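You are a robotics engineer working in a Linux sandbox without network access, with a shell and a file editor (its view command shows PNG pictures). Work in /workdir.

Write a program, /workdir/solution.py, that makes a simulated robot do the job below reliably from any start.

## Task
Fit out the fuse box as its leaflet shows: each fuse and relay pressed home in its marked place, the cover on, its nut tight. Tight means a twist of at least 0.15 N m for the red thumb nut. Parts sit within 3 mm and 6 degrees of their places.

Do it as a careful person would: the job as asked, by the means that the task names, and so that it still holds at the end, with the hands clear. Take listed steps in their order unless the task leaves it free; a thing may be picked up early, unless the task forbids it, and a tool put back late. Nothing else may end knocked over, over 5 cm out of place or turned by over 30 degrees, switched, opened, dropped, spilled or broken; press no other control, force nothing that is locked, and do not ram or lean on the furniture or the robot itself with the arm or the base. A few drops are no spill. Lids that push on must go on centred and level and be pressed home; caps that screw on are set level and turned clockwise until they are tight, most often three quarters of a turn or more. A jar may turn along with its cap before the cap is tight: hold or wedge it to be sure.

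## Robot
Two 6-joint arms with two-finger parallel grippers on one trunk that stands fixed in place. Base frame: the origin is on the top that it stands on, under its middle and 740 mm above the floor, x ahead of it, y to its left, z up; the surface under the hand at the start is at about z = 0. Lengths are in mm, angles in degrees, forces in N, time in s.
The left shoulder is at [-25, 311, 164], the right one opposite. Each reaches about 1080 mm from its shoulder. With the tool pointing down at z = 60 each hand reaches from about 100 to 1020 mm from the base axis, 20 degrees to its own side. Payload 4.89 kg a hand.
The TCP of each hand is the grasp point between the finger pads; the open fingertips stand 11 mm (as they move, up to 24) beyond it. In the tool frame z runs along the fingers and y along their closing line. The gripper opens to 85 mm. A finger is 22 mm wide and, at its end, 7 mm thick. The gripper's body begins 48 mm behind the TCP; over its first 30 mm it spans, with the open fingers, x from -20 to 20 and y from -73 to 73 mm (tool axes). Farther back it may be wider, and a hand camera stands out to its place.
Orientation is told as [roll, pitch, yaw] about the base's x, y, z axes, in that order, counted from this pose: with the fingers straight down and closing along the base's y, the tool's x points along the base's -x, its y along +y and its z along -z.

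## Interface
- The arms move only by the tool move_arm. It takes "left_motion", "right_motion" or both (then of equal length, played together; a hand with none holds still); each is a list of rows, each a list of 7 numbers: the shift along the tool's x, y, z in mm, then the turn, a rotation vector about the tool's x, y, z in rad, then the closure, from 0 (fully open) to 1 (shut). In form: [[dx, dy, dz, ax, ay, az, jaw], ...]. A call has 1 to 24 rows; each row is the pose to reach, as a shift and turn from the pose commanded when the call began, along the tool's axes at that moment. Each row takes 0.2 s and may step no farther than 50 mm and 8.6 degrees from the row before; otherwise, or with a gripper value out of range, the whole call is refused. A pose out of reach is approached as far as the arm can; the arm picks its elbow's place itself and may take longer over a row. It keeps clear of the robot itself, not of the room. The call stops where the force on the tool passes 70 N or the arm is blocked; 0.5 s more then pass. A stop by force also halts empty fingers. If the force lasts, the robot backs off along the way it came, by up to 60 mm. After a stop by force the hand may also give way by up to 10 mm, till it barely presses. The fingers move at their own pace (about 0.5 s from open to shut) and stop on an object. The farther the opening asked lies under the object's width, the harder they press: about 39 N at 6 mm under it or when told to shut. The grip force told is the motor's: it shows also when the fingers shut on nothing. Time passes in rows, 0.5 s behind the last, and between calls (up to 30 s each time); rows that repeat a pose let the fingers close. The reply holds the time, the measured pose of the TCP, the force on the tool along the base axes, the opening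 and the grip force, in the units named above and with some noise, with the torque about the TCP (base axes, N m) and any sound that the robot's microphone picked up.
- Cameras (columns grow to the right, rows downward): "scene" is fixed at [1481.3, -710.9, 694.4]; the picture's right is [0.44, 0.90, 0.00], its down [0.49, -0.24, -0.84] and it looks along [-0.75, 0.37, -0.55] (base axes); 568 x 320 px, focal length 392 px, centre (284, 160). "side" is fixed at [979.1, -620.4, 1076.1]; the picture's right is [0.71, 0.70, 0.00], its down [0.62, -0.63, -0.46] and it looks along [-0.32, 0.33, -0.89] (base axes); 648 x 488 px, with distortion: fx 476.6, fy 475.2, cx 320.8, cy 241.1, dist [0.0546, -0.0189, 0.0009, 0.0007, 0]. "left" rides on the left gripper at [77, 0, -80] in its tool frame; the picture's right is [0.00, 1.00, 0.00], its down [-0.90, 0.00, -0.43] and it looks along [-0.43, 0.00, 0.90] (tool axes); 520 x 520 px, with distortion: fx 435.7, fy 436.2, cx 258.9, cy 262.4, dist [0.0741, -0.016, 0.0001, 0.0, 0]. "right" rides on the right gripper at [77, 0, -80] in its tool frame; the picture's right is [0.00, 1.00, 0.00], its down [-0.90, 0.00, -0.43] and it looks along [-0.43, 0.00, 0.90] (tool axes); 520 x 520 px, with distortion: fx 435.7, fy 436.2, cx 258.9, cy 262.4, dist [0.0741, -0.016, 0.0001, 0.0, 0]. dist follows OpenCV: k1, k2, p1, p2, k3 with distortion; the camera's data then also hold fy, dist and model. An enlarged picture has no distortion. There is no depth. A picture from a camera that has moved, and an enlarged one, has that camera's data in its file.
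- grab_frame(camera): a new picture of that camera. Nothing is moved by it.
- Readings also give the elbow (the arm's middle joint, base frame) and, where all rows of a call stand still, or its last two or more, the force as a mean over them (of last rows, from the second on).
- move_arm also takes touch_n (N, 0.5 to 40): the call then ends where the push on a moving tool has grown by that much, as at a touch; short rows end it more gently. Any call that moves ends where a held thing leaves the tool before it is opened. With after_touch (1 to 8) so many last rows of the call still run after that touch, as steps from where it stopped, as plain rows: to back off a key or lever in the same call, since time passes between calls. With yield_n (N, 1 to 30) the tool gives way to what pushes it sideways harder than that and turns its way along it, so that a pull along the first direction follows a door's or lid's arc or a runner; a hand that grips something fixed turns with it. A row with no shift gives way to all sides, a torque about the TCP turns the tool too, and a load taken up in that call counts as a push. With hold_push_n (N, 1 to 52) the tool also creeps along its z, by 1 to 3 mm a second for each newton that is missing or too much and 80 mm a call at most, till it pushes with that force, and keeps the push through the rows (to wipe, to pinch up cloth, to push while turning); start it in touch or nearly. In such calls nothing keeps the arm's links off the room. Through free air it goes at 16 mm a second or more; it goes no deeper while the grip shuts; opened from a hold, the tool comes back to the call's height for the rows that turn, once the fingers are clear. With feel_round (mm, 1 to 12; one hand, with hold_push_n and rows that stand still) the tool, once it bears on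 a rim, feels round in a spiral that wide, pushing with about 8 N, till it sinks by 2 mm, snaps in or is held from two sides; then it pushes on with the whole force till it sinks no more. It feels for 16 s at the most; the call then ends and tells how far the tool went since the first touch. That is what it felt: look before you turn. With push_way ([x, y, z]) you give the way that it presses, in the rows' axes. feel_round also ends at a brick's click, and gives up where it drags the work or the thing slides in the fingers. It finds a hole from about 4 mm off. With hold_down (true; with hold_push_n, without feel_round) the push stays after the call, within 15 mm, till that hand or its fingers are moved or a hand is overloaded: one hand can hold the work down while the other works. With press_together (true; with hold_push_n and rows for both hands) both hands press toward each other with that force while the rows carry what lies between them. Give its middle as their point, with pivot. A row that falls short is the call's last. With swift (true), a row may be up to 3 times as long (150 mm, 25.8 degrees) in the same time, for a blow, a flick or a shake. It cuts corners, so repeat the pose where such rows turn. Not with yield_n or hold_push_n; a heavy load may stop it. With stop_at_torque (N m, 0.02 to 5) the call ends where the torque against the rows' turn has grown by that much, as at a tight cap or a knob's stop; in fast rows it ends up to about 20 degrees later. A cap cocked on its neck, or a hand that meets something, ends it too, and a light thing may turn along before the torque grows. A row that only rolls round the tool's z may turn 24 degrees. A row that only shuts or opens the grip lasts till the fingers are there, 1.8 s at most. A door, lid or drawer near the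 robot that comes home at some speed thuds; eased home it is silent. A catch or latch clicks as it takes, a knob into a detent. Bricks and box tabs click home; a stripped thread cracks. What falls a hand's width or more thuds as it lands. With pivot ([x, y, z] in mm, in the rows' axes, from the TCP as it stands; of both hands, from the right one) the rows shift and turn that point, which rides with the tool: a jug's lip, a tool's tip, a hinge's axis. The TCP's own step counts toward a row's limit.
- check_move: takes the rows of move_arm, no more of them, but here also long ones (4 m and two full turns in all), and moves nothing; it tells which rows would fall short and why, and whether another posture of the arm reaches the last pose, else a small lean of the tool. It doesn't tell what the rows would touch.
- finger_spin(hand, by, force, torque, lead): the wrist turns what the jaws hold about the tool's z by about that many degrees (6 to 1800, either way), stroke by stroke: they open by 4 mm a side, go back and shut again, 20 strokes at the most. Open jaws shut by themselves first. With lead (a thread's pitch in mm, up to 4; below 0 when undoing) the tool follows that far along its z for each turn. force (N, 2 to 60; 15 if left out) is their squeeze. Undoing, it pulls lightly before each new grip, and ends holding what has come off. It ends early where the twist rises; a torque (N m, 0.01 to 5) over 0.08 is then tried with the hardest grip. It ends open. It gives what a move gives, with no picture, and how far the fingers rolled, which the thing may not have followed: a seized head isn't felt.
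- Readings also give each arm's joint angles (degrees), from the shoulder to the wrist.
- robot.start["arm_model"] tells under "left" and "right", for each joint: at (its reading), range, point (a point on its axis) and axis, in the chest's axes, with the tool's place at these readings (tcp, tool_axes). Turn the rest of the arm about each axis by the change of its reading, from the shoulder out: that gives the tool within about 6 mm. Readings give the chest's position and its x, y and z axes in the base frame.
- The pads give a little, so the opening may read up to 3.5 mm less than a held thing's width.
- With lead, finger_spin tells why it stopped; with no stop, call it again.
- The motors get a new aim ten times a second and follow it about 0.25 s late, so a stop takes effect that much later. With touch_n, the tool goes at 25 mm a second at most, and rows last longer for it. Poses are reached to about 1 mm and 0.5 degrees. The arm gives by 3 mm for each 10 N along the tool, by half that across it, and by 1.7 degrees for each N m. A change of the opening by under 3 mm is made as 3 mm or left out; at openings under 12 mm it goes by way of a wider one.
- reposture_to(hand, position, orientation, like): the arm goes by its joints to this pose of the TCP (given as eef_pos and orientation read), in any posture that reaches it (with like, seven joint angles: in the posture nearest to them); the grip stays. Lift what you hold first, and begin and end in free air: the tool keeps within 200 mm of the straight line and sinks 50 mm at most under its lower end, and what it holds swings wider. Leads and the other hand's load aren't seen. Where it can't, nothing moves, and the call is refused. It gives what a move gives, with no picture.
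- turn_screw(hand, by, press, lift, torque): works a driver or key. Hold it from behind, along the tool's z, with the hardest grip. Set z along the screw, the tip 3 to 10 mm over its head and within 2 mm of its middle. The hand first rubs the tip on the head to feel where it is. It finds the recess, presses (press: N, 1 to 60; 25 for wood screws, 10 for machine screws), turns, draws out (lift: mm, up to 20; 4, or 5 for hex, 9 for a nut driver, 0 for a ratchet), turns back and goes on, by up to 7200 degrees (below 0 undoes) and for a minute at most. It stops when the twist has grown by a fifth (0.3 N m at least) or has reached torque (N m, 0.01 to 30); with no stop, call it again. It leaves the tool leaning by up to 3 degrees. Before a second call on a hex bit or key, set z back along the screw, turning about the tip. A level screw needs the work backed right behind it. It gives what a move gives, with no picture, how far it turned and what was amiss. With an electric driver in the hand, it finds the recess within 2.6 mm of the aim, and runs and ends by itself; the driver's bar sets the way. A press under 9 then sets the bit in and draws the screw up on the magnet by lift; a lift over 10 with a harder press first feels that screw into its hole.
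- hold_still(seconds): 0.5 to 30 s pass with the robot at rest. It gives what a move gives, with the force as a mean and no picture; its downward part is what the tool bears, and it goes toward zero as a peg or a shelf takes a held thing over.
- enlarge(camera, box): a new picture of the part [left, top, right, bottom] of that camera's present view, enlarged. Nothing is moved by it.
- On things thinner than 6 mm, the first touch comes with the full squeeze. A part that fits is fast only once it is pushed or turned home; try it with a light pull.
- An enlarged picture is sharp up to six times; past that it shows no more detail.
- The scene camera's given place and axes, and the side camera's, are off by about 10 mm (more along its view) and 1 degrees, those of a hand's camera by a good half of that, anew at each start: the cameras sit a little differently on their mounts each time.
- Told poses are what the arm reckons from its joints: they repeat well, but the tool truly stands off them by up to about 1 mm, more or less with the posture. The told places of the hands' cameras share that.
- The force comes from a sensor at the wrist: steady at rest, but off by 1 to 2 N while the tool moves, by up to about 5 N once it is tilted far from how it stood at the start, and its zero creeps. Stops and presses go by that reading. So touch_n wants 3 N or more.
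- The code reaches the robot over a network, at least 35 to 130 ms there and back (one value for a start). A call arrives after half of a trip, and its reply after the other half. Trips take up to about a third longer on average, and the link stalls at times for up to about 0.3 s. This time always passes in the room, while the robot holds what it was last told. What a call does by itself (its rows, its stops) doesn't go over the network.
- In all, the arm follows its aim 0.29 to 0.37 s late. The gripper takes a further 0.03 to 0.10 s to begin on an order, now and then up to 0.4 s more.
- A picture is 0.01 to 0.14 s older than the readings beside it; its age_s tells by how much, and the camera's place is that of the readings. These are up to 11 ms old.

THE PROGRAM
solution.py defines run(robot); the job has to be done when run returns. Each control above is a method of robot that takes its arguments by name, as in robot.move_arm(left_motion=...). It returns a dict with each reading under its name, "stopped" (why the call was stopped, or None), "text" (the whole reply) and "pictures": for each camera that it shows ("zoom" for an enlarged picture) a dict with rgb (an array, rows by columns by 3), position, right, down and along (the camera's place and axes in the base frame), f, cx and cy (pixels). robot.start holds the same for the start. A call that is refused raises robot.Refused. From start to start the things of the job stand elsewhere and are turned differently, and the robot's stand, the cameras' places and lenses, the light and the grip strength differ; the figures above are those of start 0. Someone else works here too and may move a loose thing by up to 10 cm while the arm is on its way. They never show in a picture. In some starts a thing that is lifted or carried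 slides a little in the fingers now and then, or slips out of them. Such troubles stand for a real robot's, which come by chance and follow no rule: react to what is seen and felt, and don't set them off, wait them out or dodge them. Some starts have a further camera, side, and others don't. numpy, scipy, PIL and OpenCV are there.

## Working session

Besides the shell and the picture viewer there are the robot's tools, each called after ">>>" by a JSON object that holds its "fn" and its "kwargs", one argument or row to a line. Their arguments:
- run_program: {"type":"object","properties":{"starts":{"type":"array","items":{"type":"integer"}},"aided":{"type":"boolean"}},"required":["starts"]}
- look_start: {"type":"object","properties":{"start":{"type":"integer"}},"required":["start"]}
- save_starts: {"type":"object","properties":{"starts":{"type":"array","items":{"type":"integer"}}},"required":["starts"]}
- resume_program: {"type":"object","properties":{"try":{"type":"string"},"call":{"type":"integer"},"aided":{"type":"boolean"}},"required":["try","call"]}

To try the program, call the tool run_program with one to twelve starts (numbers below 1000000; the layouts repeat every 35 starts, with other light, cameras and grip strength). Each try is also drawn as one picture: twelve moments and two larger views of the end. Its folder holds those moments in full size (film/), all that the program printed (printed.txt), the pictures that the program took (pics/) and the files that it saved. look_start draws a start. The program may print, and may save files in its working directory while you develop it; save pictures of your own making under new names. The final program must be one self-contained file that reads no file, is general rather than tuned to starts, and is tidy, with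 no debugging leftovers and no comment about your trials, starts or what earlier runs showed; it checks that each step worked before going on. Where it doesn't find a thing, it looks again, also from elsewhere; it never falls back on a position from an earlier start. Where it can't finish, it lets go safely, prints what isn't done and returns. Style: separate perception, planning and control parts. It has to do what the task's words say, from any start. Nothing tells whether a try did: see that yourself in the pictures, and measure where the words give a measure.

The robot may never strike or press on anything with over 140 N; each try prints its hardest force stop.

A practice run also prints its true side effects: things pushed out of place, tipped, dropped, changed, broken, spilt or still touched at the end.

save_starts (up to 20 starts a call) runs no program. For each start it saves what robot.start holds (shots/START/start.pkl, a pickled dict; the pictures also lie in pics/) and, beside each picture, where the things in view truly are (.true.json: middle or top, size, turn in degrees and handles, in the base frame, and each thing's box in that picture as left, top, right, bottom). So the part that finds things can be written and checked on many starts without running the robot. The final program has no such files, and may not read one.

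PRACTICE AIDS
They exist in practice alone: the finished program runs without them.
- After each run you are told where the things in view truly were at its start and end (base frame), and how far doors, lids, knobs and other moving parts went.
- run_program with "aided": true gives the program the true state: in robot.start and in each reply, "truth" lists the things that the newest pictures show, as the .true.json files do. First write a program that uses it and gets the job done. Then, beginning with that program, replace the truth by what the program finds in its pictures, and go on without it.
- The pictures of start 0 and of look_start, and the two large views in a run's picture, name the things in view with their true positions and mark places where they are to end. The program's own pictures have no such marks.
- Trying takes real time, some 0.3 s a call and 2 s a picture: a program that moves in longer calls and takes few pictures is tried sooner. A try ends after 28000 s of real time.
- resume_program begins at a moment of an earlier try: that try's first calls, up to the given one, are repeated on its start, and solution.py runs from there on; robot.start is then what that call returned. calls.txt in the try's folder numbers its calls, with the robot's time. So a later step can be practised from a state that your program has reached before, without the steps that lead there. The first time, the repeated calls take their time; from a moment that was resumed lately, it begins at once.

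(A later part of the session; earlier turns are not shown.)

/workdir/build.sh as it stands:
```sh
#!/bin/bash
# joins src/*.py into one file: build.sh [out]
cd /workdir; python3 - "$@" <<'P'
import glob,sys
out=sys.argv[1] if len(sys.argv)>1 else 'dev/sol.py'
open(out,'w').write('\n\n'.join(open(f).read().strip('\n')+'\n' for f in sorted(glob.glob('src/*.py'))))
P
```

```bash
cd /workdir && cat src/g_routes.py src/h_grasps.py
```

```text
# ======================================================================
# Planning: the arm, the room it needs, and routes
# ======================================================================

SHOULDER = np.array([60.0, -420.0, 164.0])
UPPER_ARM, FOREARM, SIDE_STEP, WRIST_STEP, HAND_LENGTH = 425.0, 392.0, 134.0, 100.0, 242.0
FULL_STRETCH = 811.0              # from the shoulder to the wrist, with the elbow still a little bent
ROW_SHIFT, ROW_TURN = 36.0, 7.5   # the longest steps of a route
PASSING_ROOM = 13.0               # clearance kept while travelling


class Posture:
    """The right arm's posture, elbow up, for a stack of tool poses."""

    def __init__(self, tools):
        wrist = tools[:, :3, 3] - HAND_LENGTH * tools[:, :3, 2] - SHOULDER
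        radius = np.maximum(norm(wrist[:, :2], axis=1), SIDE_STEP)
        swing = np.degrees(np.arctan2(wrist[:, 1], wrist[:, 0]) - np.arcsin(SIDE_STEP / radius))
        self.plane = pose(SHOULDER, turn(swing[:, None] * Z))
        local = inv(self.plane) @ tools
        pitch, bend, roll = Rotation.from_matrix(local[:, :3, :3] @ DOWNWARD).as_euler("YXZ", degrees=True).T
        self.angles = np.c_[swing, pitch, bend, roll]
        link = turn(pitch[:, None] * Y)
        self.wrist = pose((local[:, :3, 3] - HAND_LENGTH * local[:, :3, 2] - WRIST_STEP * link[:, :, 0]) * (1, 0, 1), link)
        self.stretch = norm(self.wrist[:, :3, 3], axis=1)
        self.possible = ((self.stretch < FULL_STRETCH) & (radius > 280) & (abs(pitch) < 75)
                         & (bend > -50) & (bend < 72) & (abs(roll) < 170))

    @staticmethod
    def tool_axes(angles):
        return turn(angles[:, :1] * Z) @ Rotation.from_euler("YXZ", angles[:, 1:], degrees=True).as_matrix() @ DOWNWARD

    def links(self):
        """Boxes round the upper arm, the forearm and the wrist; each frame is a stack."""
        place, stretch = self.wrist[:, :3, 3], np.minimum(self.stretch, FULL_STRETCH)
        slope = np.arctan2(place[:, 2], place[:, 0]) + np.arccos(
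            np.clip((UPPER_ARM ** 2 + stretch ** 2 - FOREARM ** 2) / (2 * UPPER_ARM * stretch), -1, 1))
        upper = pose(axes=turn(-np.degrees(slope)[:, None] * Y))
        elbow = UPPER_ARM * upper[:, :3, 0]
        along = unit(place - elbow)
        fore = pose(elbow, np.stack([along, np.broadcast_to(Y, along.shape), np.cross(along, Y)], -1))
        boxes = [(upper, box((0, UPPER_ARM + 55), (70, 200), around(0, 115))),
                 (fore, box((-55, FOREARM + 42), (-55, 70), around(0, 92))),
                 (self.wrist, box((-62, 60), (70, SIDE_STEP + 44), around(0, 88)))]
        return [solid._replace(frame=self.plane @ frame @ solid.frame) for frame, solid in boxes]


def hand_solids(gap):
    """Boxes round the whole hand in the tool's frame, its bulkier parts with room to spare."""
    tip = fingertip(gap)
    knee = np.array([0, np.interp(gap, [0, 40, 85], [55.5, 60.5, 62]), -64 - 0.28 * gap])
    reach = np.array([0, gap / 2 + 25.5, tip - 51]) - knee
    link = box(around(0, 34), around(0, 15), (-6, norm(reach) + 6))
    link = link._replace(frame=pose(knee, turn(X, -np.degrees(np.arctan2(reach[1], reach[2])))) @ link.frame)
    return finger_solids(gap) + [
        link, link._replace(frame=flat_pose(0, 0, 180) @ link.frame),               # outer links
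        box(around(0, 34), around(0, 2 * knee[1]), (-94, knee[2])),                 # their drivers
        box(around(0, 41), around(0, gap + 26), (-80, tip - 42)),                   # inner links
        box(around(0, 80), around(0, 84), (-108, -75)),                             # palm
        box((35, 106), around(0, 44), (-122, -74)),                                 # camera
        box((-72, -35), around(0, 50), (-124, -74)),                                # counterweight
        box(around(0, 88), around(0, 54), (-310, -108)), box(around(0, 54), around(0, 88), (-310, -108))]


def separation(frames, first_half, second_half):
    """Gaps between pairs of boxes (separating axes); `frames` place the second box in the first one's frame."""
    axes, place, size = frames[:, :3, :3], frames[:, :3, 3], abs(frames[:, :3, :3])
    first = abs(place) - first_half - np.einsum("nij,nj->ni", size, second_half)
    second = abs(np.einsum("ni,nij->nj", place, axes)) - second_half - np.einsum("ni,nij->nj", first_half, size)
    a, b = [1, 2, 0], [2, 0, 1]
    edges = (abs(place[:, b, None] * axes[:, a] - place[:, a, None] * axes[:, b])
             - first_half[:, a, None] * size[:, b] - first_half[:, b, None] * size[:, a]
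             - second_half[:, None, a] * size[:, :, b] - second_half[:, None, b] * size[:, :, a])
    edges = np.where(size < 0.999, edges / np.sqrt(np.maximum(1 - size ** 2, 1e-6)), -np.inf)
    return np.max([first.max(1), second.max(1), edges.max((1, 2))], axis=0)


class Room:
    """Tells how much room the arm has among some solids, and finds routes between them."""

    def __init__(self, solids):
        self.solids = Solids(solids)

    def gaps(self, movers, enough):
        """For boxes whose frames are stacks: the least gap in each pose, and how crowded it is in all."""
        count = len(movers[0].frame)
        least, crowding = np.full(count, enough), np.zeros(count)
        for mover in movers:
            centres = apply(self.solids.inverse, mover.frame[:, :3, 3])
            rough = norm(np.maximum(abs(centres) - self.solids.half, 0), axis=-1) - norm(mover.half)
            solid, index = np.nonzero(rough < enough)
            gaps = separation(self.solids.inverse[solid] @ mover.frame[index], self.solids.half[solid, 0],
                              np.broadcast_to(mover.half, (len(index), 3)))
            np.minimum.at(least, index, gaps)
            np.add.at(crowding, index, np.square(np.maximum(1 - gaps / enough, 0)))
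        return least, crowding

    def clearance(self, tools, gap, load=(), enough=8.0):
        """The least gap (very low where the arm can't take the pose) and a cost of being cramped, for each pose."""
        posture = Posture(tools)
        least, crowding = self.gaps(carried(tools, hand_solids(gap) + list(load)) + posture.links(), enough)
        return np.where(posture.possible, least, -99.0), crowding + np.square(np.maximum(posture.stretch - 780, 0) / 25)

    def way_out(self, tool, gap, load):
        """The nearest pose, turned as the tool is, from which there is room to travel; None if there is none."""
        ways = lattice([-1, 0, 1], [-1, 0, 1], [0, 1])
        shifts = np.concatenate([length * ways for length in (20, 45, 80)])
        shifts = shifts[np.argsort(norm(shifts * (1, 1, 0.5), axis=1), kind="stable")]
        sweeps = pose(np.linspace(0, 1, 7)[:, None, None] * shifts).reshape(-1, 4, 4) @ tool
        gaps = self.clearance(sweeps, gap, load, PASSING_ROOM + 2)[0].reshape(7, -1)
        usable = (gaps[-1] >= PASSING_ROOM + 2) & (gaps[1:].min(0) >= np.minimum(gaps[0], 3) - 0.5)
        return pose(shifts[usable.argmax()]) @ tool if usable.any() else None

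    def route(self, start, end, gap, load=()):
        """Legs from one tool pose to another: out, up, across, down and in, as low as is safe. None if there is no way."""
        def room_on(leg):
            steady = np.all(abs(np.diff(Posture(leg).angles, axis=0)) < 30)
            return self.clearance(leg, gap, load, PASSING_ROOM)[0] if steady else np.array([-99])

        direct = glide(start, end, 3)
        if max(difference(start, end)) < 20 and room_on(direct).min() > min(room_on(direct[[0, 0]]).min() - 0.5, 1.5):
            return [glide(start, end)]
        leave, arrive = self.way_out(start, gap, load), self.way_out(end, gap, load)
        if leave is None or arrive is None:
            return None
        for detour, level in itertools.product((None, 0, -90), np.arange(min(leave[2, 3], arrive[2, 3]), 420, 30.0)):
            first, last = (within_reach(raised(tool, max(level - tool[2, 3], 0))) for tool in (leave, arrive))
            corners = [first, last]
            if detour is not None:
                corners = [first, pose(detour * Y) @ first, pose(detour * Y) @ last, last]
                corners.insert(2, tool_pose((*(corners[1] + corners[2])[:2, 3] / 2, level + 40), (0, 0, 0)))
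            corners = [leave] + [within_reach(corner) for corner in corners] + [arrive]
            if all(room_on(glide(a, b, 2)).min() >= PASSING_ROOM for a, b in zip(corners, corners[1:])):
                corners = [start] + corners + [end]
                return [glide(a, b) for a, b in zip(corners, corners[1:]) if max(difference(a, b)) > 0.1]
        return None


def within_reach(tool):
    """The pose, drawn back toward the shoulder as far as it has to be."""
    for _ in range(40):
        posture = Posture(tool[None])
        if posture.stretch[0] < FULL_STRETCH:
            break
        tool = pose((FULL_STRETCH - 4 - posture.stretch[0]) * posture.plane[0, :3, 0]) @ tool
    return tool


def glide(start, end, least=1):
    """Poses from start to end, the TCP on a straight line and the wrist's joints turning evenly."""
    first, last = Posture(np.array([start, end])).angles
    count = max(norm(end[:3, 3] - start[:3, 3]) / ROW_SHIFT, least)
    while True:
        shares = np.linspace(0, 1, int(np.ceil(count)) + 1)[:, None]
        axes = Rotation.from_matrix(Posture.tool_axes(first + shares * (last - first)))
        steepest = np.degrees((axes[:-1].inv() * axes[1:]).magnitude().max())
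        if steepest <= ROW_TURN:
            return pose(start[:3, 3] + shares * (end - start)[:3, 3], axes.as_matrix())
        count = np.ceil(count) * steepest / ROW_TURN


def look_poses(room, point, distance, gap, load):
    """Tool poses from which the hand camera has a free view of a point, the roomiest first."""
    angles = lattice([-25, 0, 25], [-35, -20, 0, 20], np.arange(-180, 180, 30))
    axes = Rotation.from_euler("YXZ", angles[:, [1, 0, 2]], degrees=True).as_matrix() @ DOWNWARD
    eyes = point - distance * axes @ CAMERA_AXIS
    tools = pose(eyes - axes @ CAMERA_PLACE, axes)
    least, crowding = room.clearance(tools, gap, load, 30.0)
    steepness = -(axes @ CAMERA_AXIS)[:, 2]
    usable = (least > PASSING_ROOM + 3) & (steepness > 0.65) & (room.solids.first_hit(eyes, np.tile(point + 10 * Z, (len(eyes), 1))) > 0.94)
    return tools[usable], eyes[usable], (crowding + 3 * (1 - steepness))[usable]


def wrist_travel(tool, tools):
    """How far the wrist's joints turn between one pose and each of some others, in degrees."""
    return abs(Posture(tools).angles - Posture(tool[None]).angles).max(1)
# ======================================================================
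# Planning: grasps, and where to take a part next
# ======================================================================

PAD_WIDTH, PAD_LENGTH = 22.0, 38.0
PLAY = 7.5                        # how much wider than a part the fingers open
PICK_HOVER = 60.0                 # height over a grasp from which the part gets a last look
SEAT, UPRIGHT, FLAT = 0, 1, 2     # kinds of goal, best first: home, ready to be taken from above, or merely in the open

Hold = namedtuple("Hold", "tool width")      # the tool's pose in the part's frame, and the width between the pads
Goal = namedtuple("Goal", "rank fixture place entry hover lean")
Goal.__doc__ = """A part's place in a fixture's frame, the depth it enters there, the height to come from, the tool's greatest lean."""


def grasps(part, frame):
    """Tool poses that pinch the part's body, with the widths between the pads and the grips' qualities."""
    body = part.shape.at(frame)[0]
    axes, centre = body.frame[:3, :3], body.frame[:3, 3]
    normals = [turn(Z, angle) @ X for angle in np.arange(0, 360, 15 if body.round else 90)]
    trials = lattice(np.arange(-45, 46, 7.5), [1.8, 4, 6.5, 9], np.arange(-18, 19, 1.5))
    lean, rise, shift = np.radians(trials[:, :1]), trials[:, 1:2], trials[:, 2:]
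    tools, widths, qualities = [], [], []
    for normal in normals + [Z, -Z] * (part.kind == "nut"):
        closing = axes @ normal
        if abs(closing[2]) > 0.6:
            continue
        up = Z if normal[2] == 0 else X
        across = np.cross(up, normal)
        width = 2 * (body.half[0] if body.round and normal[2] == 0 else abs(body.half @ normal))
        breadth = 3.0 if body.round and normal[2] == 0 else abs(body.half @ across)
        face = lattice(cells(breadth, 1.0), cells(body.half @ up, 1.0)) @ np.array([across, up]) @ axes.T
        down = unit(closing * closing[2] - Z)
        sideways = np.cross(closing, down)
        z, x = np.cos(lean) * down + np.sin(lean) * sideways, np.cos(lean) * sideways - np.sin(lean) * down
        tips = shift * sideways + ((face @ down).max() + 0.5 - rise - abs(np.sin(lean)) * PAD_WIDTH / 2) * down
        depth, aside = (np.sum(tips * way, axis=1, keepdims=True) - way @ face.T for way in (z, x))
        touched = (depth > 0) & (depth < PAD_LENGTH) & (abs(aside) < PAD_WIDTH / 2)
        area = touched.sum(1)
        offset = abs(touched @ (face @ sideways)) / np.maximum(area, 1)
        if body.round and normal[2] == 0:
            offset += abs(np.where(lean == 0, shift, 0)[:, 0]) / 2
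        good = (area > 28) & (offset < (0.4 if body.round else 7.0))
        places = centre + tips - fingertip(width) * z
        tools.append(pose(places, np.stack([x, np.broadcast_to(closing, x.shape), z], -1))[good])
        widths.append(np.full(good.sum(), width))
        qualities.append((np.log(np.minimum(area / len(face), 0.5) + 0.01) - 0.15 * offset - 0.5 * lean[:, 0] ** 2)[good])
    return np.concatenate(tools), np.concatenate(widths), np.concatenate(qualities)


def goals(part):
    """Every place to which the part may be taken."""
    flips = [flat_pose(0, 0, yaw) for yaw in (0, 180)]
    turns = [flat_pose(0, 0, yaw) for yaw in np.arange(0, 360, 30)]
    open_top = [pose((x, y, STAND_TOP)) for x, y in ((-25, -95), (-25, 0), (-25, 92))]
    if part.kind == "cover":
        return ([Goal(SEAT, "block", part.seat @ flip, 25, 98, 47) for flip in flips]
                + [Goal(UPRIGHT, "stand", flat_pose(0, y, 90, STAND_TOP) @ flip, 0, 40, 47) for y in (-25, 0) for flip in flips])
    if part.kind == "nut":
        return ([Goal(SEAT, "block", part.seat @ way, 0, 30, 4) for way in turns]
                + [Goal(UPRIGHT, "stand", spot @ way, 0, 40, 70) for spot in open_top for way in turns])
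    lying = [Goal(FLAT, "stand", spot @ flat_pose(0, 10, 90, height) @ pose(axes=axes) @ flip, 0, 40, 50)
             for spot in open_top for axes, height in RESTS[part.kind][:1] for flip in flips]
    if part.kind == "fuse":
        upright = [Goal(UPRIGHT, "stand", pose(slot + 2.5 * Z, turn(Z, 90)) @ flip, BLADE_LENGTH - 2.5, 45, 70)
                   for slot in STAND_SLOTS.points for flip in flips]
    else:
        upright = [Goal(UPRIGHT, "stand", raised(spot, 11) @ way, 0, 40, 70) for spot in open_top for way in turns[::3]]
    return [Goal(SEAT, "block", part.seat @ flip, BLADE_LENGTH, 52, 25) for flip in flips] + upright + lying


class Planner:
    """Chooses grasps and goals for one part among the things on the bench."""

    def __init__(self, bench, part):
        self.bench, self.part = bench, part
        self.room = Room(bench.solids(part))

    def costs_at(self, tools, widths, hover):
        """The cost of going down to each pose from above with the fingers round the part; infinite if it can't be done."""
        costs = np.zeros(len(tools))
        for height, shut in ((0, False), (0, True), (hover / 2, False), (hover, False)):
            for width in np.unique(widths):
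                chosen = np.flatnonzero((widths == width) & np.isfinite(costs))
                if len(chosen):
                    least, crowding = self.room.clearance(raised(tools[chosen], height), width if shut else width + PLAY)
                    costs[chosen] += np.where(least > (0.8 if height == 0 else 2.0), 0 if shut else crowding / 4, np.inf)
        return costs

    def costs_of_goal(self, goal, holds, widths):
        """The cost of reaching a goal with each hold (the tool's pose in the part's frame)."""
        frame = self.bench.fixtures[goal.fixture] @ goal.place
        costs = np.full(len(holds), np.inf)
        if goal.rank != SEAT and not self.is_free(frame):
            return costs
        tools = frame @ holds
        lean = angle_between(tools[:, :3, 2], -Z)
        chosen = lean < goal.lean
        if goal.rank == SEAT and self.part.kind == "nut":
            chosen &= norm(holds[:, :2, 3], axis=1) < 1.2
        if chosen.any():
            costs[chosen] = self.costs_at(tools[chosen], widths[chosen], goal.hover)
        costs += 3 * np.maximum(0.6 + (tools[:, :3, :3] @ CAMERA_AXIS)[:, 2], 0)          # a flat view shows little
        if goal.rank == SEAT:
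            costs += lean / 20 + (2.0 * abs(holds[:, 1, 1]) if self.part.kind in ("fuse", "relay") else 0)
        return costs

    def cost_of_goal(self, goal, hold):
        return self.costs_of_goal(goal, hold.tool[None], np.array([hold.width]))[0]

    def can_grasp(self, hold):
        grasp = self.bench.places[self.part.name] @ hold.tool
        return np.isfinite(self.costs_at(grasp[None], np.array([hold.width]), PICK_HOVER)[0])

    def is_free(self, frame):
        """Whether the part, put down there, is well clear of the other loose parts."""
        others = Room(self.bench.loose_solids(self.part))
        return others.gaps(self.part.shape.at(frame[None]), 22.0)[0][0] >= 22

    def load(self, hold):
        return self.part.shape.at(inv(hold))

    def hover_over(self, goal, hold):
        return raised(self.bench.fixtures[goal.fixture] @ goal.place @ hold, goal.hover)

    def choose_grasp(self, tool, ranks, shunned=()):
        """The best grasp for the best kind of goal that can be reached; None if there is none."""
        frame = self.bench.places[self.part.name]
        tools, widths, qualities = grasps(self.part, frame)
        costs = self.costs_at(tools, widths, PICK_HOVER) - qualities + wrist_travel(tool, tools) / 200
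        for failed in shunned:
            costs += 1.5 * (angle_between(tools[:, :3, :3].swapaxes(1, 2), failed[:3, :3].T).max(1) < 12)
        order = np.argsort(costs)[:np.isfinite(costs).sum()]
        tools, widths, costs = tools[order], widths[order], costs[order]
        holds = inv(frame) @ tools
        for rank in ranks if len(tools) else ():
            options = [goal for goal in goals(self.part) if goal.rank == rank]
            totals = np.array([costs + self.costs_of_goal(goal, holds, widths) for goal in options]).reshape(-1, len(tools))
            for best in np.argsort(totals, axis=None)[:min(np.isfinite(totals).sum(), 12)]:
                goal, index = options[best // len(tools)], best % len(tools)
                if self.room.route(raised(tools[index], PICK_HOVER), self.hover_over(goal, holds[index]),
                                   widths[index], self.load(holds[index])) is not None:
                    return Hold(holds[index], widths[index])
        return None

    def choose_goal(self, tool, hold, ranks):
        """The best goal for a part that is in the hand."""
        options = [goal for goal in goals(self.part) if goal.rank in ranks]
        costs = np.array([100 * goal.rank + self.cost_of_goal(goal, hold) for goal in options])
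        costs += wrist_travel(tool, np.array([self.hover_over(goal, hold.tool) for goal in options])) / 200
        for index in np.argsort(costs)[:min(np.isfinite(costs).sum(), 12)]:
            if self.room.route(tool, self.hover_over(options[index], hold.tool), hold.width, self.load(hold.tool)) is not None:
                return options[index]
        return None

    def choose_slide(self):
        """The shift over the table that best frees a part for a grasp; None if there is none."""
        frame, shape = self.bench.places[self.part.name], self.part.shape
        shifts = np.array([length * turn(Z, angle) @ X for length in (6, 12, 18, 26, 38, 55, 80, 120) for angle in np.arange(0, 360, 22.5)])
        ends = shape.middle_at(frame) + shifts
        sweeps = pose(np.linspace(0, 1, 9)[:, None, None] * shifts + 1.5 * Z).reshape(-1, 4, 4) @ frame
        gaps = self.room.gaps(shape.at(sweeps), 1.0)[0].reshape(9, -1)
        underneath = self.room.solids.height(np.r_[ends, shape.middle_at(frame)[None]])
        usable = ((gaps.min(0) >= gaps[0] - 0.3) & (depth_within(self.bench.outline, ends) > 12)
                  & (abs(underneath[:-1] - underneath[-1]) < 6))
        tools, widths, qualities = grasps(self.part, frame)
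        sample = np.argsort(-qualities)[:len(tools) // 2:max(len(tools) // 120, 1)]
        shifts = shifts[usable]
        trials = (pose(shifts)[:, None] @ tools[sample]).reshape(-1, 4, 4)
        costs = self.costs_at(trials, np.tile(widths[sample], len(shifts)), PICK_HOVER).reshape(-1, len(sample))
        costs = np.sort(costs - qualities[sample], axis=1)[:, min(3, len(sample) - 1)] + norm(shifts, axis=1) / 60
        for index in np.argsort(costs)[:min(np.isfinite(costs).sum(), 10)]:
            tool = self.pressing_pose(frame, shifts[index])
            if tool is not None:
                return tool, shifts[index]
        return None

    def pressing_pose(self, frame, shift):
        """The tool's pose with its shut fingertips on top of the part, such that it can move by `shift`."""
        body = self.part.shape.at(frame)[0]
        top = body.frame[:3, 3] + Z * min(body.half / np.maximum(abs(body.frame[2, :3]), 1e-6))
        angles = lattice(np.arange(-45, 31, 15), np.arange(-30, 46, 15), np.arange(-180, 180, 30))
        axes = Rotation.from_euler("YXZ", angles, degrees=True).as_matrix() @ DOWNWARD
        corners = lattice([-PAD_WIDTH / 2, PAD_WIDTH / 2], [-7, 7], [fingertip(0)]) @ axes.swapaxes(1, 2)
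        lowest = corners[..., 2:] < corners[..., 2:].min(1, keepdims=True) + 0.1
        tools = pose(top - (corners * lowest).sum(1) / lowest.sum(1), axes)
        costs = angle_between(axes[:, :, 2], -Z) / 20
        for offset in (0 * shift, shift / 2, shift, PICK_HOVER * Z, shift + PICK_HOVER * Z):
            least, crowding = self.room.clearance(pose(offset) @ tools, 0.0)
            costs += np.where(least > 2, crowding, np.inf)
        return tools[costs.argmin()] if np.isfinite(costs.min()) else None
```

```bash
cd /workdir && cat src/i_control.py src/j_scout.py src/k_job.py
```

```text
# ======================================================================
# Control: moving the right hand
# ======================================================================

ROWS_A_CALL = 22


class Setback(Exception):
    """A step didn't go as planned; the job goes on from a fresh look."""


class Arm:
    """The right arm, its gripper and its camera."""

    def __init__(self, robot):
        self.robot, self.reply, self.camera = robot, robot.start, Camera()
        self.aim = self.tool          # the pose last commanded
        self.opening = self.gap       # the opening last commanded
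        self.heard = ""               # sounds since the last listen()

    @property
    def tool(self):
        return tool_pose(self.reply["right_eef_pos"], self.reply["right_orientation"])

    @property
    def gap(self):
        return self.reply["right_finger_gap"]

    @property
    def force(self):
        return np.array(self.reply["right_wrist_force"])

    def call(self, control, **arguments):
        try:
            self.reply = control(**arguments)
        except self.robot.Refused as refusal:
            raise Setback(f"a move was refused: {refusal}")
        self.heard += str(self.reply.get("heard") or "")
        return self.reply["stopped"]

    def listen(self):
        heard, self.heard = self.heard, ""
        return heard

    def follow(self, tools, **options):
        """Moves through the poses, a row each; gives the reason if it was stopped."""
        for first in range(0, len(tools), ROWS_A_CALL):
            batch = np.array(tools[first:first + ROWS_A_CALL])
            steps = inv(self.aim) @ batch
            closure = np.full(len(steps), np.clip(1 - self.opening / FULL_GAP, 0, 1))
            rows = np.c_[steps[:, :3, 3], Rotation.from_matrix(steps[:, :3, :3]).as_rotvec(), closure]
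            stopped = self.call(self.robot.move_arm, right_motion=rows.tolist(), **options)
            self.aim = self.tool if stopped or "hold_push_n" in options else batch[-1]
            if stopped:
                return stopped
        return None

    def travel(self, legs):
        """Follows the legs of a route through free air, pausing at each corner."""
        stopped = self.follow([tool for leg in legs for tool in (*leg[1:], leg[-1])])
        miss, twist = difference(self.aim, self.tool)
        if miss > 1.8 or twist > 1.0:
            self.aim = self.tool
        if stopped or miss > 10 or twist > 4:
            raise Setback(f"the arm didn't arrive ({stopped or 'out of reach'})")

    def shift(self, vector, step=ROW_SHIFT, **options):
        """A straight move from the pose last commanded."""
        shares = spread(0, 1, step / max(norm(vector), 1e-3))[1:, None]
        return self.follow([*(pose(shares * vector) @ self.aim), pose(vector) @ self.aim], **options)

    def settle(self, target, tolerance=0.4):
        """Brings the TCP exactly to a pose close by. Short hops free the joints, which stick a little."""
        self.travel([glide(self.aim, target)])
        for number in range(4):
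            error = (self.tool - target)[:3, 3]
            if norm(error * (1, 1, 0.5)) < tolerance:
                break
            if number:
                self.aim = pose(0.7 * error) @ self.aim
            self.follow([pose((2, 2, 3)) @ target, target, target])

    def lower(self, depth, careful=10.0, touch=4.0):
        """Goes down by `depth`, slowly over the last part, until something is touched; tells whether it was."""
        drops = np.r_[spread(0, depth - careful, 5.0)[1:] if depth > careful else [],
                      spread(max(depth - careful, 0), depth, 1.5)[1:], depth]
        return self.follow(pose(-drops[:, None] * Z) @ self.aim, touch_n=touch) is not None

    def grip(self, opening):
        self.opening = opening
        self.follow([self.aim] * 2)

    def push_down(self, force, rows=8, **options):
        """Presses straight down with a steady force, whichever way the tool leans."""
        return self.follow([self.aim] * rows, hold_push_n=force, push_way=(-self.aim[2, :3]).tolist(), **options)

    def picture(self, point=None, size=None):
        """A picture of the whole view, or an enlarged one that is `size` mm wide at a point."""
        if point is None:
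            picture = self.robot.grab_frame(camera="right")["pictures"]["right"]
        else:
            wide = self.robot.start["pictures"]["right"]
            x, y, z = apply(inv(self.tool), point[None])[0] - CAMERA_PLACE
            depth, (height, width) = np.array([x, y, z]) @ CAMERA_AXIS, wide["rgb"].shape[:2]
            half = np.clip(wide["f"] * size / 2 / depth, width / 12, min(width, height) / 2 - 1)
            middle = np.array([wide["cx"], wide["cy"]]) + wide["f"] / depth * np.array([y, np.cross(CAMERA_AXIS, Y) @ (x, y, z)])
            middle = np.clip(middle, half, np.array([width, height]) - half - 1)
            corners = np.r_[middle - half, middle + half].round().astype(int).tolist()
            picture = self.robot.enlarge(camera="right", box=corners)["pictures"]["zoom"]
        return View(picture, self.tool, self.gap, self.camera)

    def park_left_hand(self):
        """Lifts the left hand and takes it aside, out of the right arm's way."""
        rows = [[0, 0, -30 * step, 0, 0, 0, 0] for step in (1, 2, 3)] + [[0, 40 * step, -90, 0, 0, 0, 0] for step in range(1, 7)]
        self.call(self.robot.move_arm, left_motion=rows)
# ======================================================================
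# Control: looking about
# ======================================================================

WORK_AREA = ((200, -650), (1250, 100))
LOOKOUT_HEIGHT = 330.0
LOOKOUTS = [((560, -400, 330), (0, 25, 0)), ((740, -400, 310), (0, 15, 0)), ((850, -400, 290), (0, 0, 0)),
            ((830, -280, 310), (0, 0, -30)), ((720, -270, 320), (0, 12, 0)), ((560, -270, 330), (0, 20, 20)),
            ((560, -330, 340), (0, -15, 90)), ((740, -330, 330), (0, 0, 90)), ((860, -330, 320), (0, -10, 70))]
PATTERNS = {"block": BLOCK_SLOTS, "stand": STAND_SLOTS}


class Scout:
    """Takes the hand camera to where it can see things, and keeps the bench up to date."""

    def __init__(self, arm, bench):
        self.arm, self.bench = arm, bench

    def go(self, target, load=(), without=None):
        """Takes the hand to a pose by a free route."""
        legs = Room(self.bench.solids(without)).route(self.arm.aim, target, max(self.arm.gap, self.arm.opening), load)
        if legs is None:
            raise Setback("there is no free route")
        self.arm.travel(legs)

    def overview(self, number=0):
        """Pictures of the whole work area from high up; each round is taken from somewhat different places."""
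        lookouts = [tool_pose(place, np.add(angles, (0, 0, (0, 35, -35)[number % 3]))) for place, angles in LOOKOUTS]
        views = []
        for lookout in lookouts:
            if self.bench.outline is None:
                self.arm.travel([glide(self.arm.aim, within_reach(lookout))])
            else:
                try:
                    self.go(within_reach(lookout))
                except Setback:
                    continue
            views.append(self.arm.picture())
        return views

    def look_at(self, point, distance, count=1):
        """Pictures of a point from different sides."""
        tools, eyes, costs = look_poses(Room(self.bench.solids()), point, distance, max(self.arm.gap, self.arm.opening))
        views = []
        while len(views) < count and np.isfinite(costs).any():
            best = np.argmin(costs + wrist_travel(self.arm.aim, tools) / 100)
            costs[best] = np.inf
            try:
                self.go(tools[best])
            except Setback:
                continue
            views.append(self.arm.picture())
            costs += 3 * ramp(angle_between(unit(eyes - point), unit(eyes[best] - point)), 40, 10)
        return views

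    def survey(self):
        """Finds the fixtures, the obstacles and the parts."""
        arm, bench, views = self.arm, self.bench, []
        arm.shift(max(LOOKOUT_HEIGHT - arm.tool[2, 3], 1) * Z)
        for number in range(3):
            views += self.overview(number)
            block = find_block(views, arm.camera)
            stand = None if block is None else find_stand(views)
            if stand is not None:
                break
        else:
            raise Setback("the fuse block or the stand wasn't found")
        bench.fixtures = {"block": block, "stand": stand}
        table = TableMap(views, WORK_AREA)
        bench.outline = table.outline()
        bench.scenery = [solid for frame in table.easels(bench.solids()[1:], SHOULDER) for solid in EASEL.at(frame)]
        self.note(find_parts(PARTS, views, bench, WORK_AREA))
        bench.scenery += table.clutter(bench.solids()[1:])
        views += self.look_at(block[:3, 3] + DECK_TOP * Z, 200, 2)
        bench.fixtures["block"] = calibrate(arm.camera, matches_near(views, BLOCK_SLOTS, block, 8))

    def note(self, sightings):
        self.bench.places.update({name: sighting.frame for name, sighting in sightings.items()})

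    def search(self, part, near=None):
        """Looks for a part, first round the place where it last was, then all over the table."""
        self.bench.places.pop(part.name, None)
        views = []
        if near is not None:
            point = np.array([*near[:2], self.level_at(near)])
            for distance, radius in ((230, 60), (360, 170)):
                views += self.look_at(point, distance * (1.3 if part is LID else 1), 2)
                self.note(find_parts([part], views, self.bench, (point[:2] - radius, point[:2] + radius)))
                if part.name in self.bench.places:
                    return
        for number in range(3):
            views += self.overview(number)
            self.note(find_parts([part], views, self.bench, WORK_AREA))
            if part.name in self.bench.places:
                return
        raise Setback("it is nowhere to be seen")

    def level_at(self, point):
        return min(Solids(self.bench.solids()).height(point[None])[0], 60)

    def confirm(self, part):
        """Looks at the part from where the hand is; searches for it if it isn't as expected."""
        expected = self.bench.places[part.name]
        view = self.arm.picture()
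        sighting = refit_part(part, expected, view, self.bench.solids(part)[1:])
        distance, angle = difference(expected @ part.shape.body.frame, sighting.frame @ part.shape.body.frame)
        if sighting.rating < least_rating(part) or distance > 6 or angle > 15:
            self.search(part, part.shape.middle_at(expected))
            return False
        self.bench.places[part.name] = sighting.frame
        return True

    def track(self, fixture, views, load=()):
        """Brings a fixture's pose up to date from pictures of it; tells whether it was seen where expected."""
        bench = self.bench
        if fixture == "block" and len(bench.seated) >= len(FUSES + RELAYS):
            sighting = AssemblyFit(bench.seated, views, load).refine(bench.fixtures["block"], sliding(1.5, 0.7), 2.0, 0.6)
            if sighting.rating > 0.3:
                bench.fixtures["block"] = sighting.frame
            return sighting.rating > 0.3
        matches = matches_near(views, PATTERNS[fixture], bench.fixtures[fixture], 3)
        if matches:
            bench.fixtures[fixture] = locate_pattern(matches)
        return bool(matches)
# ======================================================================
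# The job
# ======================================================================

STEPS_A_PART = 24
ALL_RANKS = (SEAT, UPRIGHT, FLAT)


class Job:
    """Brings the parts home one after another, each in as many steps as it takes."""

    def __init__(self, robot):
        self.arm, self.bench = Arm(robot), Bench()
        self.scout = Scout(self.arm, self.bench)
        self.hold = None              # how the part at hand is held, if it is
        self.last_seen = None         # where a part that has been lost sight of last was
        self.missed_grasps = []
        self.missed_goals = []

    def run(self):
        self.arm.park_left_hand()
        self.scout.survey()
        for part in PARTS:
            if part is LID:
                self.scout.track("block", self.scout.look_at(self.bench.fixtures["block"][:3, 3] + 45 * Z, 260, 1))
            if not self.bring_home(part):
                break
        self.withdraw()

    def bring_home(self, part):
        self.last_seen, self.missed_grasps, self.missed_goals = None, [], []
        for _ in range(STEPS_A_PART):
            try:
                if self.hold is not None:
                    self.deliver(part)
                elif part.name in self.bench.places:
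                    self.fetch(part)
                else:
                    self.scout.search(part, self.last_seen)
            except Setback as setback:
                print(f"{part.name}: {setback}")
                self.recover(part)
            if part in self.bench.seated:
                return True
        return False

    def recover(self, part):
        """After a setback: notes whether the part is still in the hand, and gets the hand off whatever it met."""
        if self.hold is not None and self.arm.gap < self.hold.width - 4:
            self.hold, self.last_seen = None, self.arm.tool[:3, 3]
        self.arm.aim = self.arm.tool
        room = Room(self.bench.solids(part))
        if room.clearance(self.arm.tool[None], self.arm.gap, enough=30.0)[0][0] < 30:
            self.arm.shift(35 * Z, step=12)

    def withdraw(self):
        self.scout.go(tool_pose((650, -420, LOOKOUT_HEIGHT), (0, 0, 0)))

    # ---- taking a part up

    def fetch(self, part):
        arm, bench = self.arm, self.bench
        planner = Planner(bench, part)
        hold = planner.choose_grasp(arm.aim, ALL_RANKS, self.missed_grasps)
        if hold is None:
            return self.slide(part, planner)
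        arm.opening = hold.width + PLAY
        self.scout.go(raised(bench.places[part.name] @ hold.tool, PICK_HOVER))
        if not self.scout.confirm(part) or not planner.can_grasp(hold):
            return
        grasp = bench.places[part.name] @ hold.tool
        arm.settle(raised(grasp, PICK_HOVER / 2), 0.7)
        touched = arm.lower(PICK_HOVER / 2)
        if arm.tool[2, 3] > grasp[2, 3] + 3:
            self.miss(part, grasp, "the fingers met something on the way down")
        if touched:
            arm.shift(1.2 * Z)
        arm.grip(0)
        if abs(arm.gap - hold.width) > 3.5:
            arm.grip(hold.width + PLAY)
            self.miss(part, grasp, "the fingers didn't close on it")
        self.hold = hold._replace(tool=hold.tool @ pose((inv(grasp) @ arm.tool)[:3, 3] * (1, 0, 1)))
        del bench.places[part.name]
        arm.shift(20 * Z, step=10)
        arm.travel([glide(arm.aim, raised(grasp, PICK_HOVER))])

    def miss(self, part, grasp, reason):
        self.missed_grasps.append(grasp)
        self.last_seen = part.shape.middle_at(self.bench.places.pop(part.name))
        raise Setback(reason)

    def slide(self, part, planner):
        """Slides a part that can't be gripped where it is into the open, under the shut fingertips."""
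        arm, bench = self.arm, self.bench
        choice = planner.choose_slide()
        if choice is None:
            self.last_seen = part.shape.middle_at(bench.places.pop(part.name))
            raise Setback("there is no room to grip it")
        tool, shift = choice
        hold = inv(bench.places[part.name]) @ tool
        arm.opening = 0
        self.scout.go(raised(tool, PICK_HOVER))
        if not self.scout.confirm(part):
            return
        tool[:3, 3] = (bench.places[part.name] @ hold)[:3, 3]
        arm.travel([glide(arm.aim, raised(tool, 15))])
        arm.lower(22, careful=14)
        path = [arm.aim] * 3 + [pose(share * shift) @ arm.aim for share in spread(0, 1, 4 / norm(shift))]
        arm.follow(path + path[-1:], hold_push_n=5, push_way=(-arm.aim[2, :3]).tolist())
        bench.places[part.name] = pose(shift) @ bench.places[part.name]
        arm.shift(PICK_HOVER * Z, step=20)

    # ---- putting it down

    def deliver(self, part):
        arm, bench = self.arm, self.bench
        planner = Planner(bench, part)
        ranks = [rank for rank in ALL_RANKS if self.missed_goals.count(rank) < 2]
        goal = planner.choose_goal(arm.aim, self.hold, ranks)
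        if goal is None:
            raise Setback("there is nowhere to put it")
        self.scout.go(planner.hover_over(goal, self.hold.tool), planner.load(self.hold.tool))
        if arm.gap < self.hold.width - 4:
            raise Setback("it slipped out of the fingers")
        view = arm.picture()
        sighting = fit_in_hand(part, arm.tool @ inv(self.hold.tool), view)
        self.hold = self.hold._replace(tool=inv(sighting.frame) @ arm.tool)
        if goal.fixture == "block" and not self.scout.track(goal.fixture, [view], part.shape.at(sighting.frame)):
            print(f"the {goal.fixture} isn't where it was")
        if not np.isfinite(Planner(bench, part).cost_of_goal(goal, self.hold)):
            return
        place = bench.fixtures[goal.fixture] @ goal.place
        target = place @ self.hold.tool
        arm.settle(raised(target, goal.entry + 5 if part is not LID or goal.rank != SEAT else 85))
        if goal.rank != SEAT:
            self.set_down(target, goal)
        elif part is LID:
            self.close_cover(target)
        elif part is THUMB_NUT:
            self.screw_on(target)
        else:
            self.plug_in(target, goal)
        self.missed_goals = []
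        arm.grip(self.hold.width + PLAY)
        self.hold = None
        if goal.rank == SEAT:
            bench.seated.append(part)
        else:
            bench.places[part.name] = raised(place, -(BLADE_LENGTH - goal.entry if goal.entry else 0))
        arm.shift(25 * Z, step=12)
        arm.shift((min(goal.hover, PICK_HOVER) - 25) * Z)

    def height_over(self, target):
        return self.arm.tool[2, 3] - target[2, 3]

    def set_down(self, target, goal):
        """Puts the part on the stand; blades that land beside their slot feel for it."""
        arm = self.arm
        if not goal.entry:
            arm.lower(8)
            return
        across, along = (self.bench.fixtures["stand"][:3, axis] for axis in (1, 0))
        for side, ahead in ((0, 0), (1.5, 0), (-1.5, 0), (0, 2), (0, -2), (3, 0), (-3, 0)):
            if side or ahead:
                arm.settle(pose(side * across + ahead * along) @ raised(target, goal.entry + 5), 0.6)
            arm.lower(goal.entry + 5, careful=20)
            if self.height_over(target) < goal.entry / 2:
                return
        self.missed_goals.append(goal.rank)
        raise Setback("its blades didn't find the stand's slot")

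    def plug_in(self, target, goal):
        arm = self.arm
        arm.listen()
        arm.lower(goal.entry + 5, careful=20, touch=5.0)
        arm.push_down(24, feel_round=4)
        if "snap" not in arm.listen():
            if self.height_over(target) > 4:
                self.missed_goals.append(goal.rank)
                raise Setback("its blades didn't find their slots")
            print("no snap")

    def close_cover(self, target):
        arm = self.arm
        arm.shift(-50 * Z, step=10)
        arm.lower(37, careful=32)
        if self.height_over(target) > 2:
            arm.push_down(12, feel_round=4)
        arm.push_down(20)
        if self.height_over(target) > 2:
            self.missed_goals.append(SEAT)
            arm.shift(80 * Z, step=10)
            raise Setback("it didn't go down over the block")

    def screw_on(self, target):
        arm = self.arm
        arm.lower(10)
        for _ in range(4):
            if arm.call(arm.robot.finger_spin, hand="right", by=1800, force=20, torque=0.22, lead=1.0):
                break
        arm.aim, arm.opening = arm.tool, arm.gap


def run(robot):
    Job(robot).run()
```

```bash
cd /workdir && cat dev/wrap.py dev/lb.py dev/q10.py last.sh; ls runs dev
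```

```text
# ---------------- dev wrapper: logs calls, pictures and truth
import pickle, time, traceback, sys
np.set_printoptions(suppress=True,precision=1,linewidth=250)
LOG=[]; TR={}; OUT=open('trace.txt','w'); JOB=[None]
TN={p.name:{'fuse':'large '+p.name,'relay':p.name,'cover':'clear fuse cover','nut':'red thumb nut'}[p.kind] for p in PARTS}
def say(*a): print(*a,file=OUT,flush=True)
def terr(part,F):
    t=TR.get(TN[part.name])
    if not t: return ''
    c=apply(F,np.array([[0,0,{'fuse':5,'relay':7.5,'nut':7.5,'cover':33.5}[part.kind]]]))[0]
    yaw=np.degrees(np.arctan2(-F[1,2],-F[0,2])) if t['tilt']>30 else yaw_of(F); m=360 if t['tilt']>30 else 180
    return f"err {c-t['centre']} yaw {(yaw-t['yaw']+m/2)%m-m/2:.1f} tilt {angle_between(F[:3,2],Z):.1f}/{t['tilt']}"
class Spy:
    def __init__(s,r): s.r=r; s.start=r.start; s.Refused=r.Refused; s.n=0; s.inhand=None; s.note(r.start)
    def note(s,rep):
        if not(JOB[0] and JOB[0].hold): s.inhand=None
        for t in rep.get('truth') or []:
            o=TR.get(t['name'])
            held=JOB[0] and t['name']==TN.get(getattr(JOB[0],'cur',None))and JOB[0].hold
            if held:
                if 'right_eef_pos' not in rep: TR[t['name']]=t; continue
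                c=apply(inv(tool_pose(rep['right_eef_pos'],rep['right_orientation'])),np.array([t['centre']],float))[0]
                if s.inhand is not None and norm(c-s.inhand)>2.2: say('      SLID #%d'%s.n,s.inhand,'->',c,'at',rep['right_eef_pos'],'t',rep['t'])
                if s.inhand is None or norm(c-s.inhand)>2.2: s.inhand=c
            elif o and 'vent' not in t['name'] and (norm(np.subtract(o['centre'],t['centre']))>2.5 or abs((o['yaw']-t['yaw']+180)%360-180)>2 and 'relay' not in t['name']): say('      TRUTH #%d'%s.n,t['name'],o['centre'],o['yaw'],'->',t['centre'],t['yaw'],t['tilt'],'tcp',rep.get('right_eef_pos'),'t',rep.get('t'))
            TR[t['name']]=t
    def __getattr__(s,k):
        def f(**kw):
            rep=getattr(s.r,k)(**kw); s.n+=1; s.note(rep)
            if k in ('grab_frame','enlarge'):
                a=JOB[0].arm; LOG.append(dict(n=s.n,pic=list(rep['pictures'].values())[0],tool=a.tool,gap=a.gap,truth=rep.get('truth'))); say('    #%d picture %d'%(s.n,len(LOG)-1))
            elif set(kw)-{'right_motion'} or rep['stopped'] or rep.get('heard'):
                say('    #%d'%s.n,k[:6],{a:b for a,b in kw.items() if a not in('right_motion','left_motion','push_way','hand')},rep['right_eef_pos'],rep['right_orientation'],'F',rep['right_wrist_force'],'gap',rep['right_finger_gap'],(rep['stopped'] or '').split('hand): ')[-1][:(22 if 'changed by' in (rep['stopped'] or '') else 70)],{a:b for a,b in rep.items() if a in('heard','the right tool went since the first touch','fingers rolled','stops so far')} or '')
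            return rep
        return f
def hook(owner,name,after=None,before=None):
    g=owner[name] if isinstance(owner,dict) else getattr(owner,name)
    def f(*a,**k):
        if before: before(*a,**k)
        t=time.process_time(); r=g(*a,**k)
        if after: after(r,time.process_time()-t,*a,**k)
        return r
    if isinstance(owner,dict): owner[name]=f
    else: setattr(owner,name,f)
G=globals(); PN={p.name:p for p in PARTS}
def state():
    j=JOB[0]; b=j.bench; return dict(fixtures=dict(b.fixtures),scenery=[tuple(o) for o in b.scenery],outline=b.outline,places=dict(b.places),seated=[p.name for p in b.seated],error=j.arm.camera.error.copy(),white=j.arm.camera.white.copy(),hold=j.hold and tuple(j.hold))
EV=[]
def ev(kind,**k): EV.append(dict(kind=kind,pic=len(LOG)-1,state=state(),truth=dict(TR),**k))
hook(G,'find_parts',lambda r,t,parts,views,bench,region:(ev('find',parts=[p.name for p in parts],nviews=len(views),region=region),[say('  found',n,'%.2f'%s.rating,PN[n].shape.middle_at(s.frame),terr(PN[n],s.frame)) for n,s in r.items()],say('  find %.0fs missing'%t,[p.name for p in parts if p.name not in r])))
hook(G,'refit_part',lambda r,t,part,frame,view,others:(ev('refit',part=part.name,frame=frame,result=r.frame),say('  refit %.2f moved %.1f/%.1f'%(r.rating,*difference(frame@part.shape.body.frame,r.frame@part.shape.body.frame)),terr(part,r.frame))))
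def inhand(r,t,part,frame,view):
    ev('hand',part=part.name,frame=frame,result=r.frame); R=view.tool[:3,:3]
    say('  inhand %.2f'%r.rating,'shift',(part.shape.middle_at(r.frame)-part.shape.middle_at(frame))@R,'turn',Rotation.from_matrix(r.frame[:3,:3]@frame[:3,:3].T).as_rotvec(degrees=True)@R,terr(part,r.frame),'%.1fs'%t)
hook(G,'fit_in_hand',inhand)
def tracked(r,t,s,fx,views,load=()):
    F=s.bench.fixtures[fx]; T=TR.get('fuse '+fx); ev('track',fixture=fx); say('  track',fx,r,F[:2,3],'%.2f'%yaw_of(F),T and (T['centre'][:2],T['yaw']))
hook(Scout,'track',tracked)
hook(Scout,'survey',lambda r,t,s:(ev('survey'),say('survey %.0fs cam'%t,s.arm.camera.error,{k:(F[:2,3],round(float(yaw_of(F)),1)) for k,F in s.bench.fixtures.items()},'scenery',[(o.frame[:2,3].round(),round(float(yaw_of(o.frame))),o.half[:2].round()) for o in s.bench.scenery if o.frame[2,3] in(.5,30)],[(k,v['centre'][:2],v['yaw']) for k,v in TR.items() if 'leaflet' in k])))
hook(Job,'bring_home',lambda r,t,j,p:say('  => %s %.0fs'%(r,t)),lambda j,p:(setattr(j,'cur',p.name),say('==',p.name)))
hook(Planner,'choose_grasp',lambda r,t,s,*a:say(' grasp',r and ('lean %.0f'%angle_between((s.bench.places[s.part.name]@r.tool)[:3,2],-Z),r.tool[:3,3],float(r.width)),'%.1fs'%t))
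hook(Planner,'choose_slide',lambda r,t,s:say(' slide',r and r[1],'%.1fs'%t))
hook(Planner,'choose_goal',lambda r,t,s,*a:say(' goal',r and (r.rank,r.place[:3,3]),'%.1fs'%t))
for _n in ('plug_in','set_down','close_cover','screw_on'): hook(Job,_n,None,lambda j,target,*a:say('  target',target[:3,3],'from',(j.arm.tool-target)[:3,3]))
hook(Job,'recover',None,lambda j,p:say('  !! SETBACK',sys.exc_info()[1]))
def run(robot):
    spy=Spy(robot); JOB[0]=Job(spy)
    try: JOB[0].run()
    except Exception: say(traceback.format_exc()); print(traceback.format_exc()[-600:])
    say('calls',spy.n,'pictures',len(LOG),'cpu %.0f'%time.process_time())
    pickle.dump(dict(log=LOG,events=EV),open('log.pkl','wb'))
import sys,pickle,os,time
os.environ['OMP_NUM_THREADS']='1';os.environ['OPENBLAS_NUM_THREADS']='1'
os.system('cd /workdir; ./build.sh')
exec(open('/workdir/dev/sol.py').read())
np.set_printoptions(suppress=True,precision=2,linewidth=200)
PN={p.name:p for p in PARTS}
TN={p.name:{'fuse':'large '+p.name,'relay':p.name,'cover':'clear fuse cover','nut':'red thumb nut'}[p.kind] for p in PARTS}
def load(run):
    import glob
    d=pickle.load(open(glob.glob('/workdir/runs/%s*/log.pkl'%run)[0],'rb')); return d['log'],d['events']
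def camera_of(ev):
    c=Camera(); c.error=ev['state']['error']; c.white=ev['state']['white']; return c
def bench_of(ev):
    s=ev['state']; b=Bench(); b.fixtures=dict(s['fixtures']); b.scenery=[Solid(*o) for o in s['scenery']]; b.outline=s['outline']; b.places=dict(s['places']); b.seated=[PN[n] for n in s['seated']]; return b
def view_of(log,i,cam): return View(log[i]['pic'],log[i]['tool'],log[i]['gap'],cam)
def draw(view,items,point=None,size=70,out=520,base=None):
    img=view.rgb if base is None else base
    if point is None: o=np.zeros(2); k=out/view.size[0]
    else:
        c=view.project(point[None])[0]; h=size/2*view.scale(point); o=c-h; k=out/(2*h)
    M=np.array([[k,0,-o[0]*k],[0,k,-o[1]*k]]); im=cv2.warpAffine(img,M,(out,out),flags=cv2.INTER_CUBIC)
    for solids,col in items:
        for s in solids:
            if s.round:
                a=np.linspace(0,2*np.pi,40)
                for z in(-1,1):
                    P=apply(s.frame,np.c_[np.cos(a),np.sin(a),0*a+z]*s.half); p=(view.project(P)-o)*k
                    cv2.polylines(im,[np.int32(p*16)],False,col,1,cv2.LINE_AA,4)
                continue
            C=lattice(*[(-1,1)]*3); p=(view.project(apply(s.frame,C*s.half))-o)*k
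            for i in range(8):
                for j in range(i):
                    if abs(C[i]-C[j]).sum()==2: cv2.line(im,tuple(np.int32(np.clip(p[i],-3000,3000)*16).tolist()),tuple(np.int32(np.clip(p[j],-3000,3000)*16).tolist()),col,1,cv2.LINE_AA,4)
    return im
def save(ims,cols=3,name='/workdir/v/t.png'):
    ims=list(ims); 
    while len(ims)%cols: ims.append(np.zeros_like(ims[0]))
    cv2.imwrite(name,np.vstack([np.hstack(ims[i:i+cols]) for i in range(0,len(ims),cols)])[...,::-1])
def grey(a): return np.uint8(np.clip(a,0,1)*255)[...,None].repeat(3,2)
exec(open('/workdir/dev/lb.py').read())
rng=np.random.default_rng(1)
for s in [35,36,37,38,39,40,41,42,43,44,46]:
    d=pickle.load(open(f'/workdir/runs/008_start{s}/log.pkl','rb')); cam=Camera()
    V=[View(l['pic'],pose(l['p'],l['R']),l['gap'],cam) for l in d['log'][:10]]
    t=time.time(); b=find_block(V[:8],cam); T={x['name']:x for x in (d['truth'] if isinstance(d['truth'],list) else d['truth'].values())}
    print(s,cam.error,b[:2,3]-T['fuse block']['centre'][:2],'%.1f'%(yaw_of(b)-T['fuse block']['yaw']),'%.1fs'%(time.time()-t),end=' | ')
    for VV in (V[8:10],V[3:5]):
        t=time.time(); f=refind_block(VV,pose((*rng.uniform(-70,70,2),0))@b@flat_pose(0,0,rng.uniform(-20,20)),[])
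        print(None if f is None else np.array(difference(f,b)),'%.1fs'%(time.time()-t),end=' ')
    print()
#!/bin/bash
# montage of the pictures of the newest run: last.sh cols [n]
R=$(ls -d /workdir/runs/* | tail -1); python3 /workdir/tile.py /workdir/v/t.png $1 $(ls $R/pics/*.png | grep -v /000_ | tail -${2:-100})
dev:
ba1.py
cal0.pkl
col.pkl
colours.pkl
cv0.py
e1.py
e10.py
e11.py
e2.py
e3.py
e4.py
e5.py
e6.py
e7.py
e8.py
e9.py
fing.pkl
k0.py
lb.py
lib0.py
lib1.py
m1.py
m2.py
m3.py
p1.py
p2.py
p3.py
q1.py
q10.py
q2.py
q3.py
q4.py
q5.py
q6.py
q7.py
q8.py
q9.py
sol.py
src_v1
t1.py
t2.py
t3.py
t4.py
t5.py
t6.py
wrap.py

runs:
003_start0
004_start0
005_start0
006_start0
007_start0
008_start35
008_start36
008_start37
008_start38
008_start39
008_start40
008_start41
008_start42
008_start43
008_start44
008_start45
008_start46
009_start0
010_start0
011_start0
012_start0
013_start0
014_start0
015_start0
016_start0
016_start1
017_start0
017_start1
018_start0
018_start43
019_start0
```

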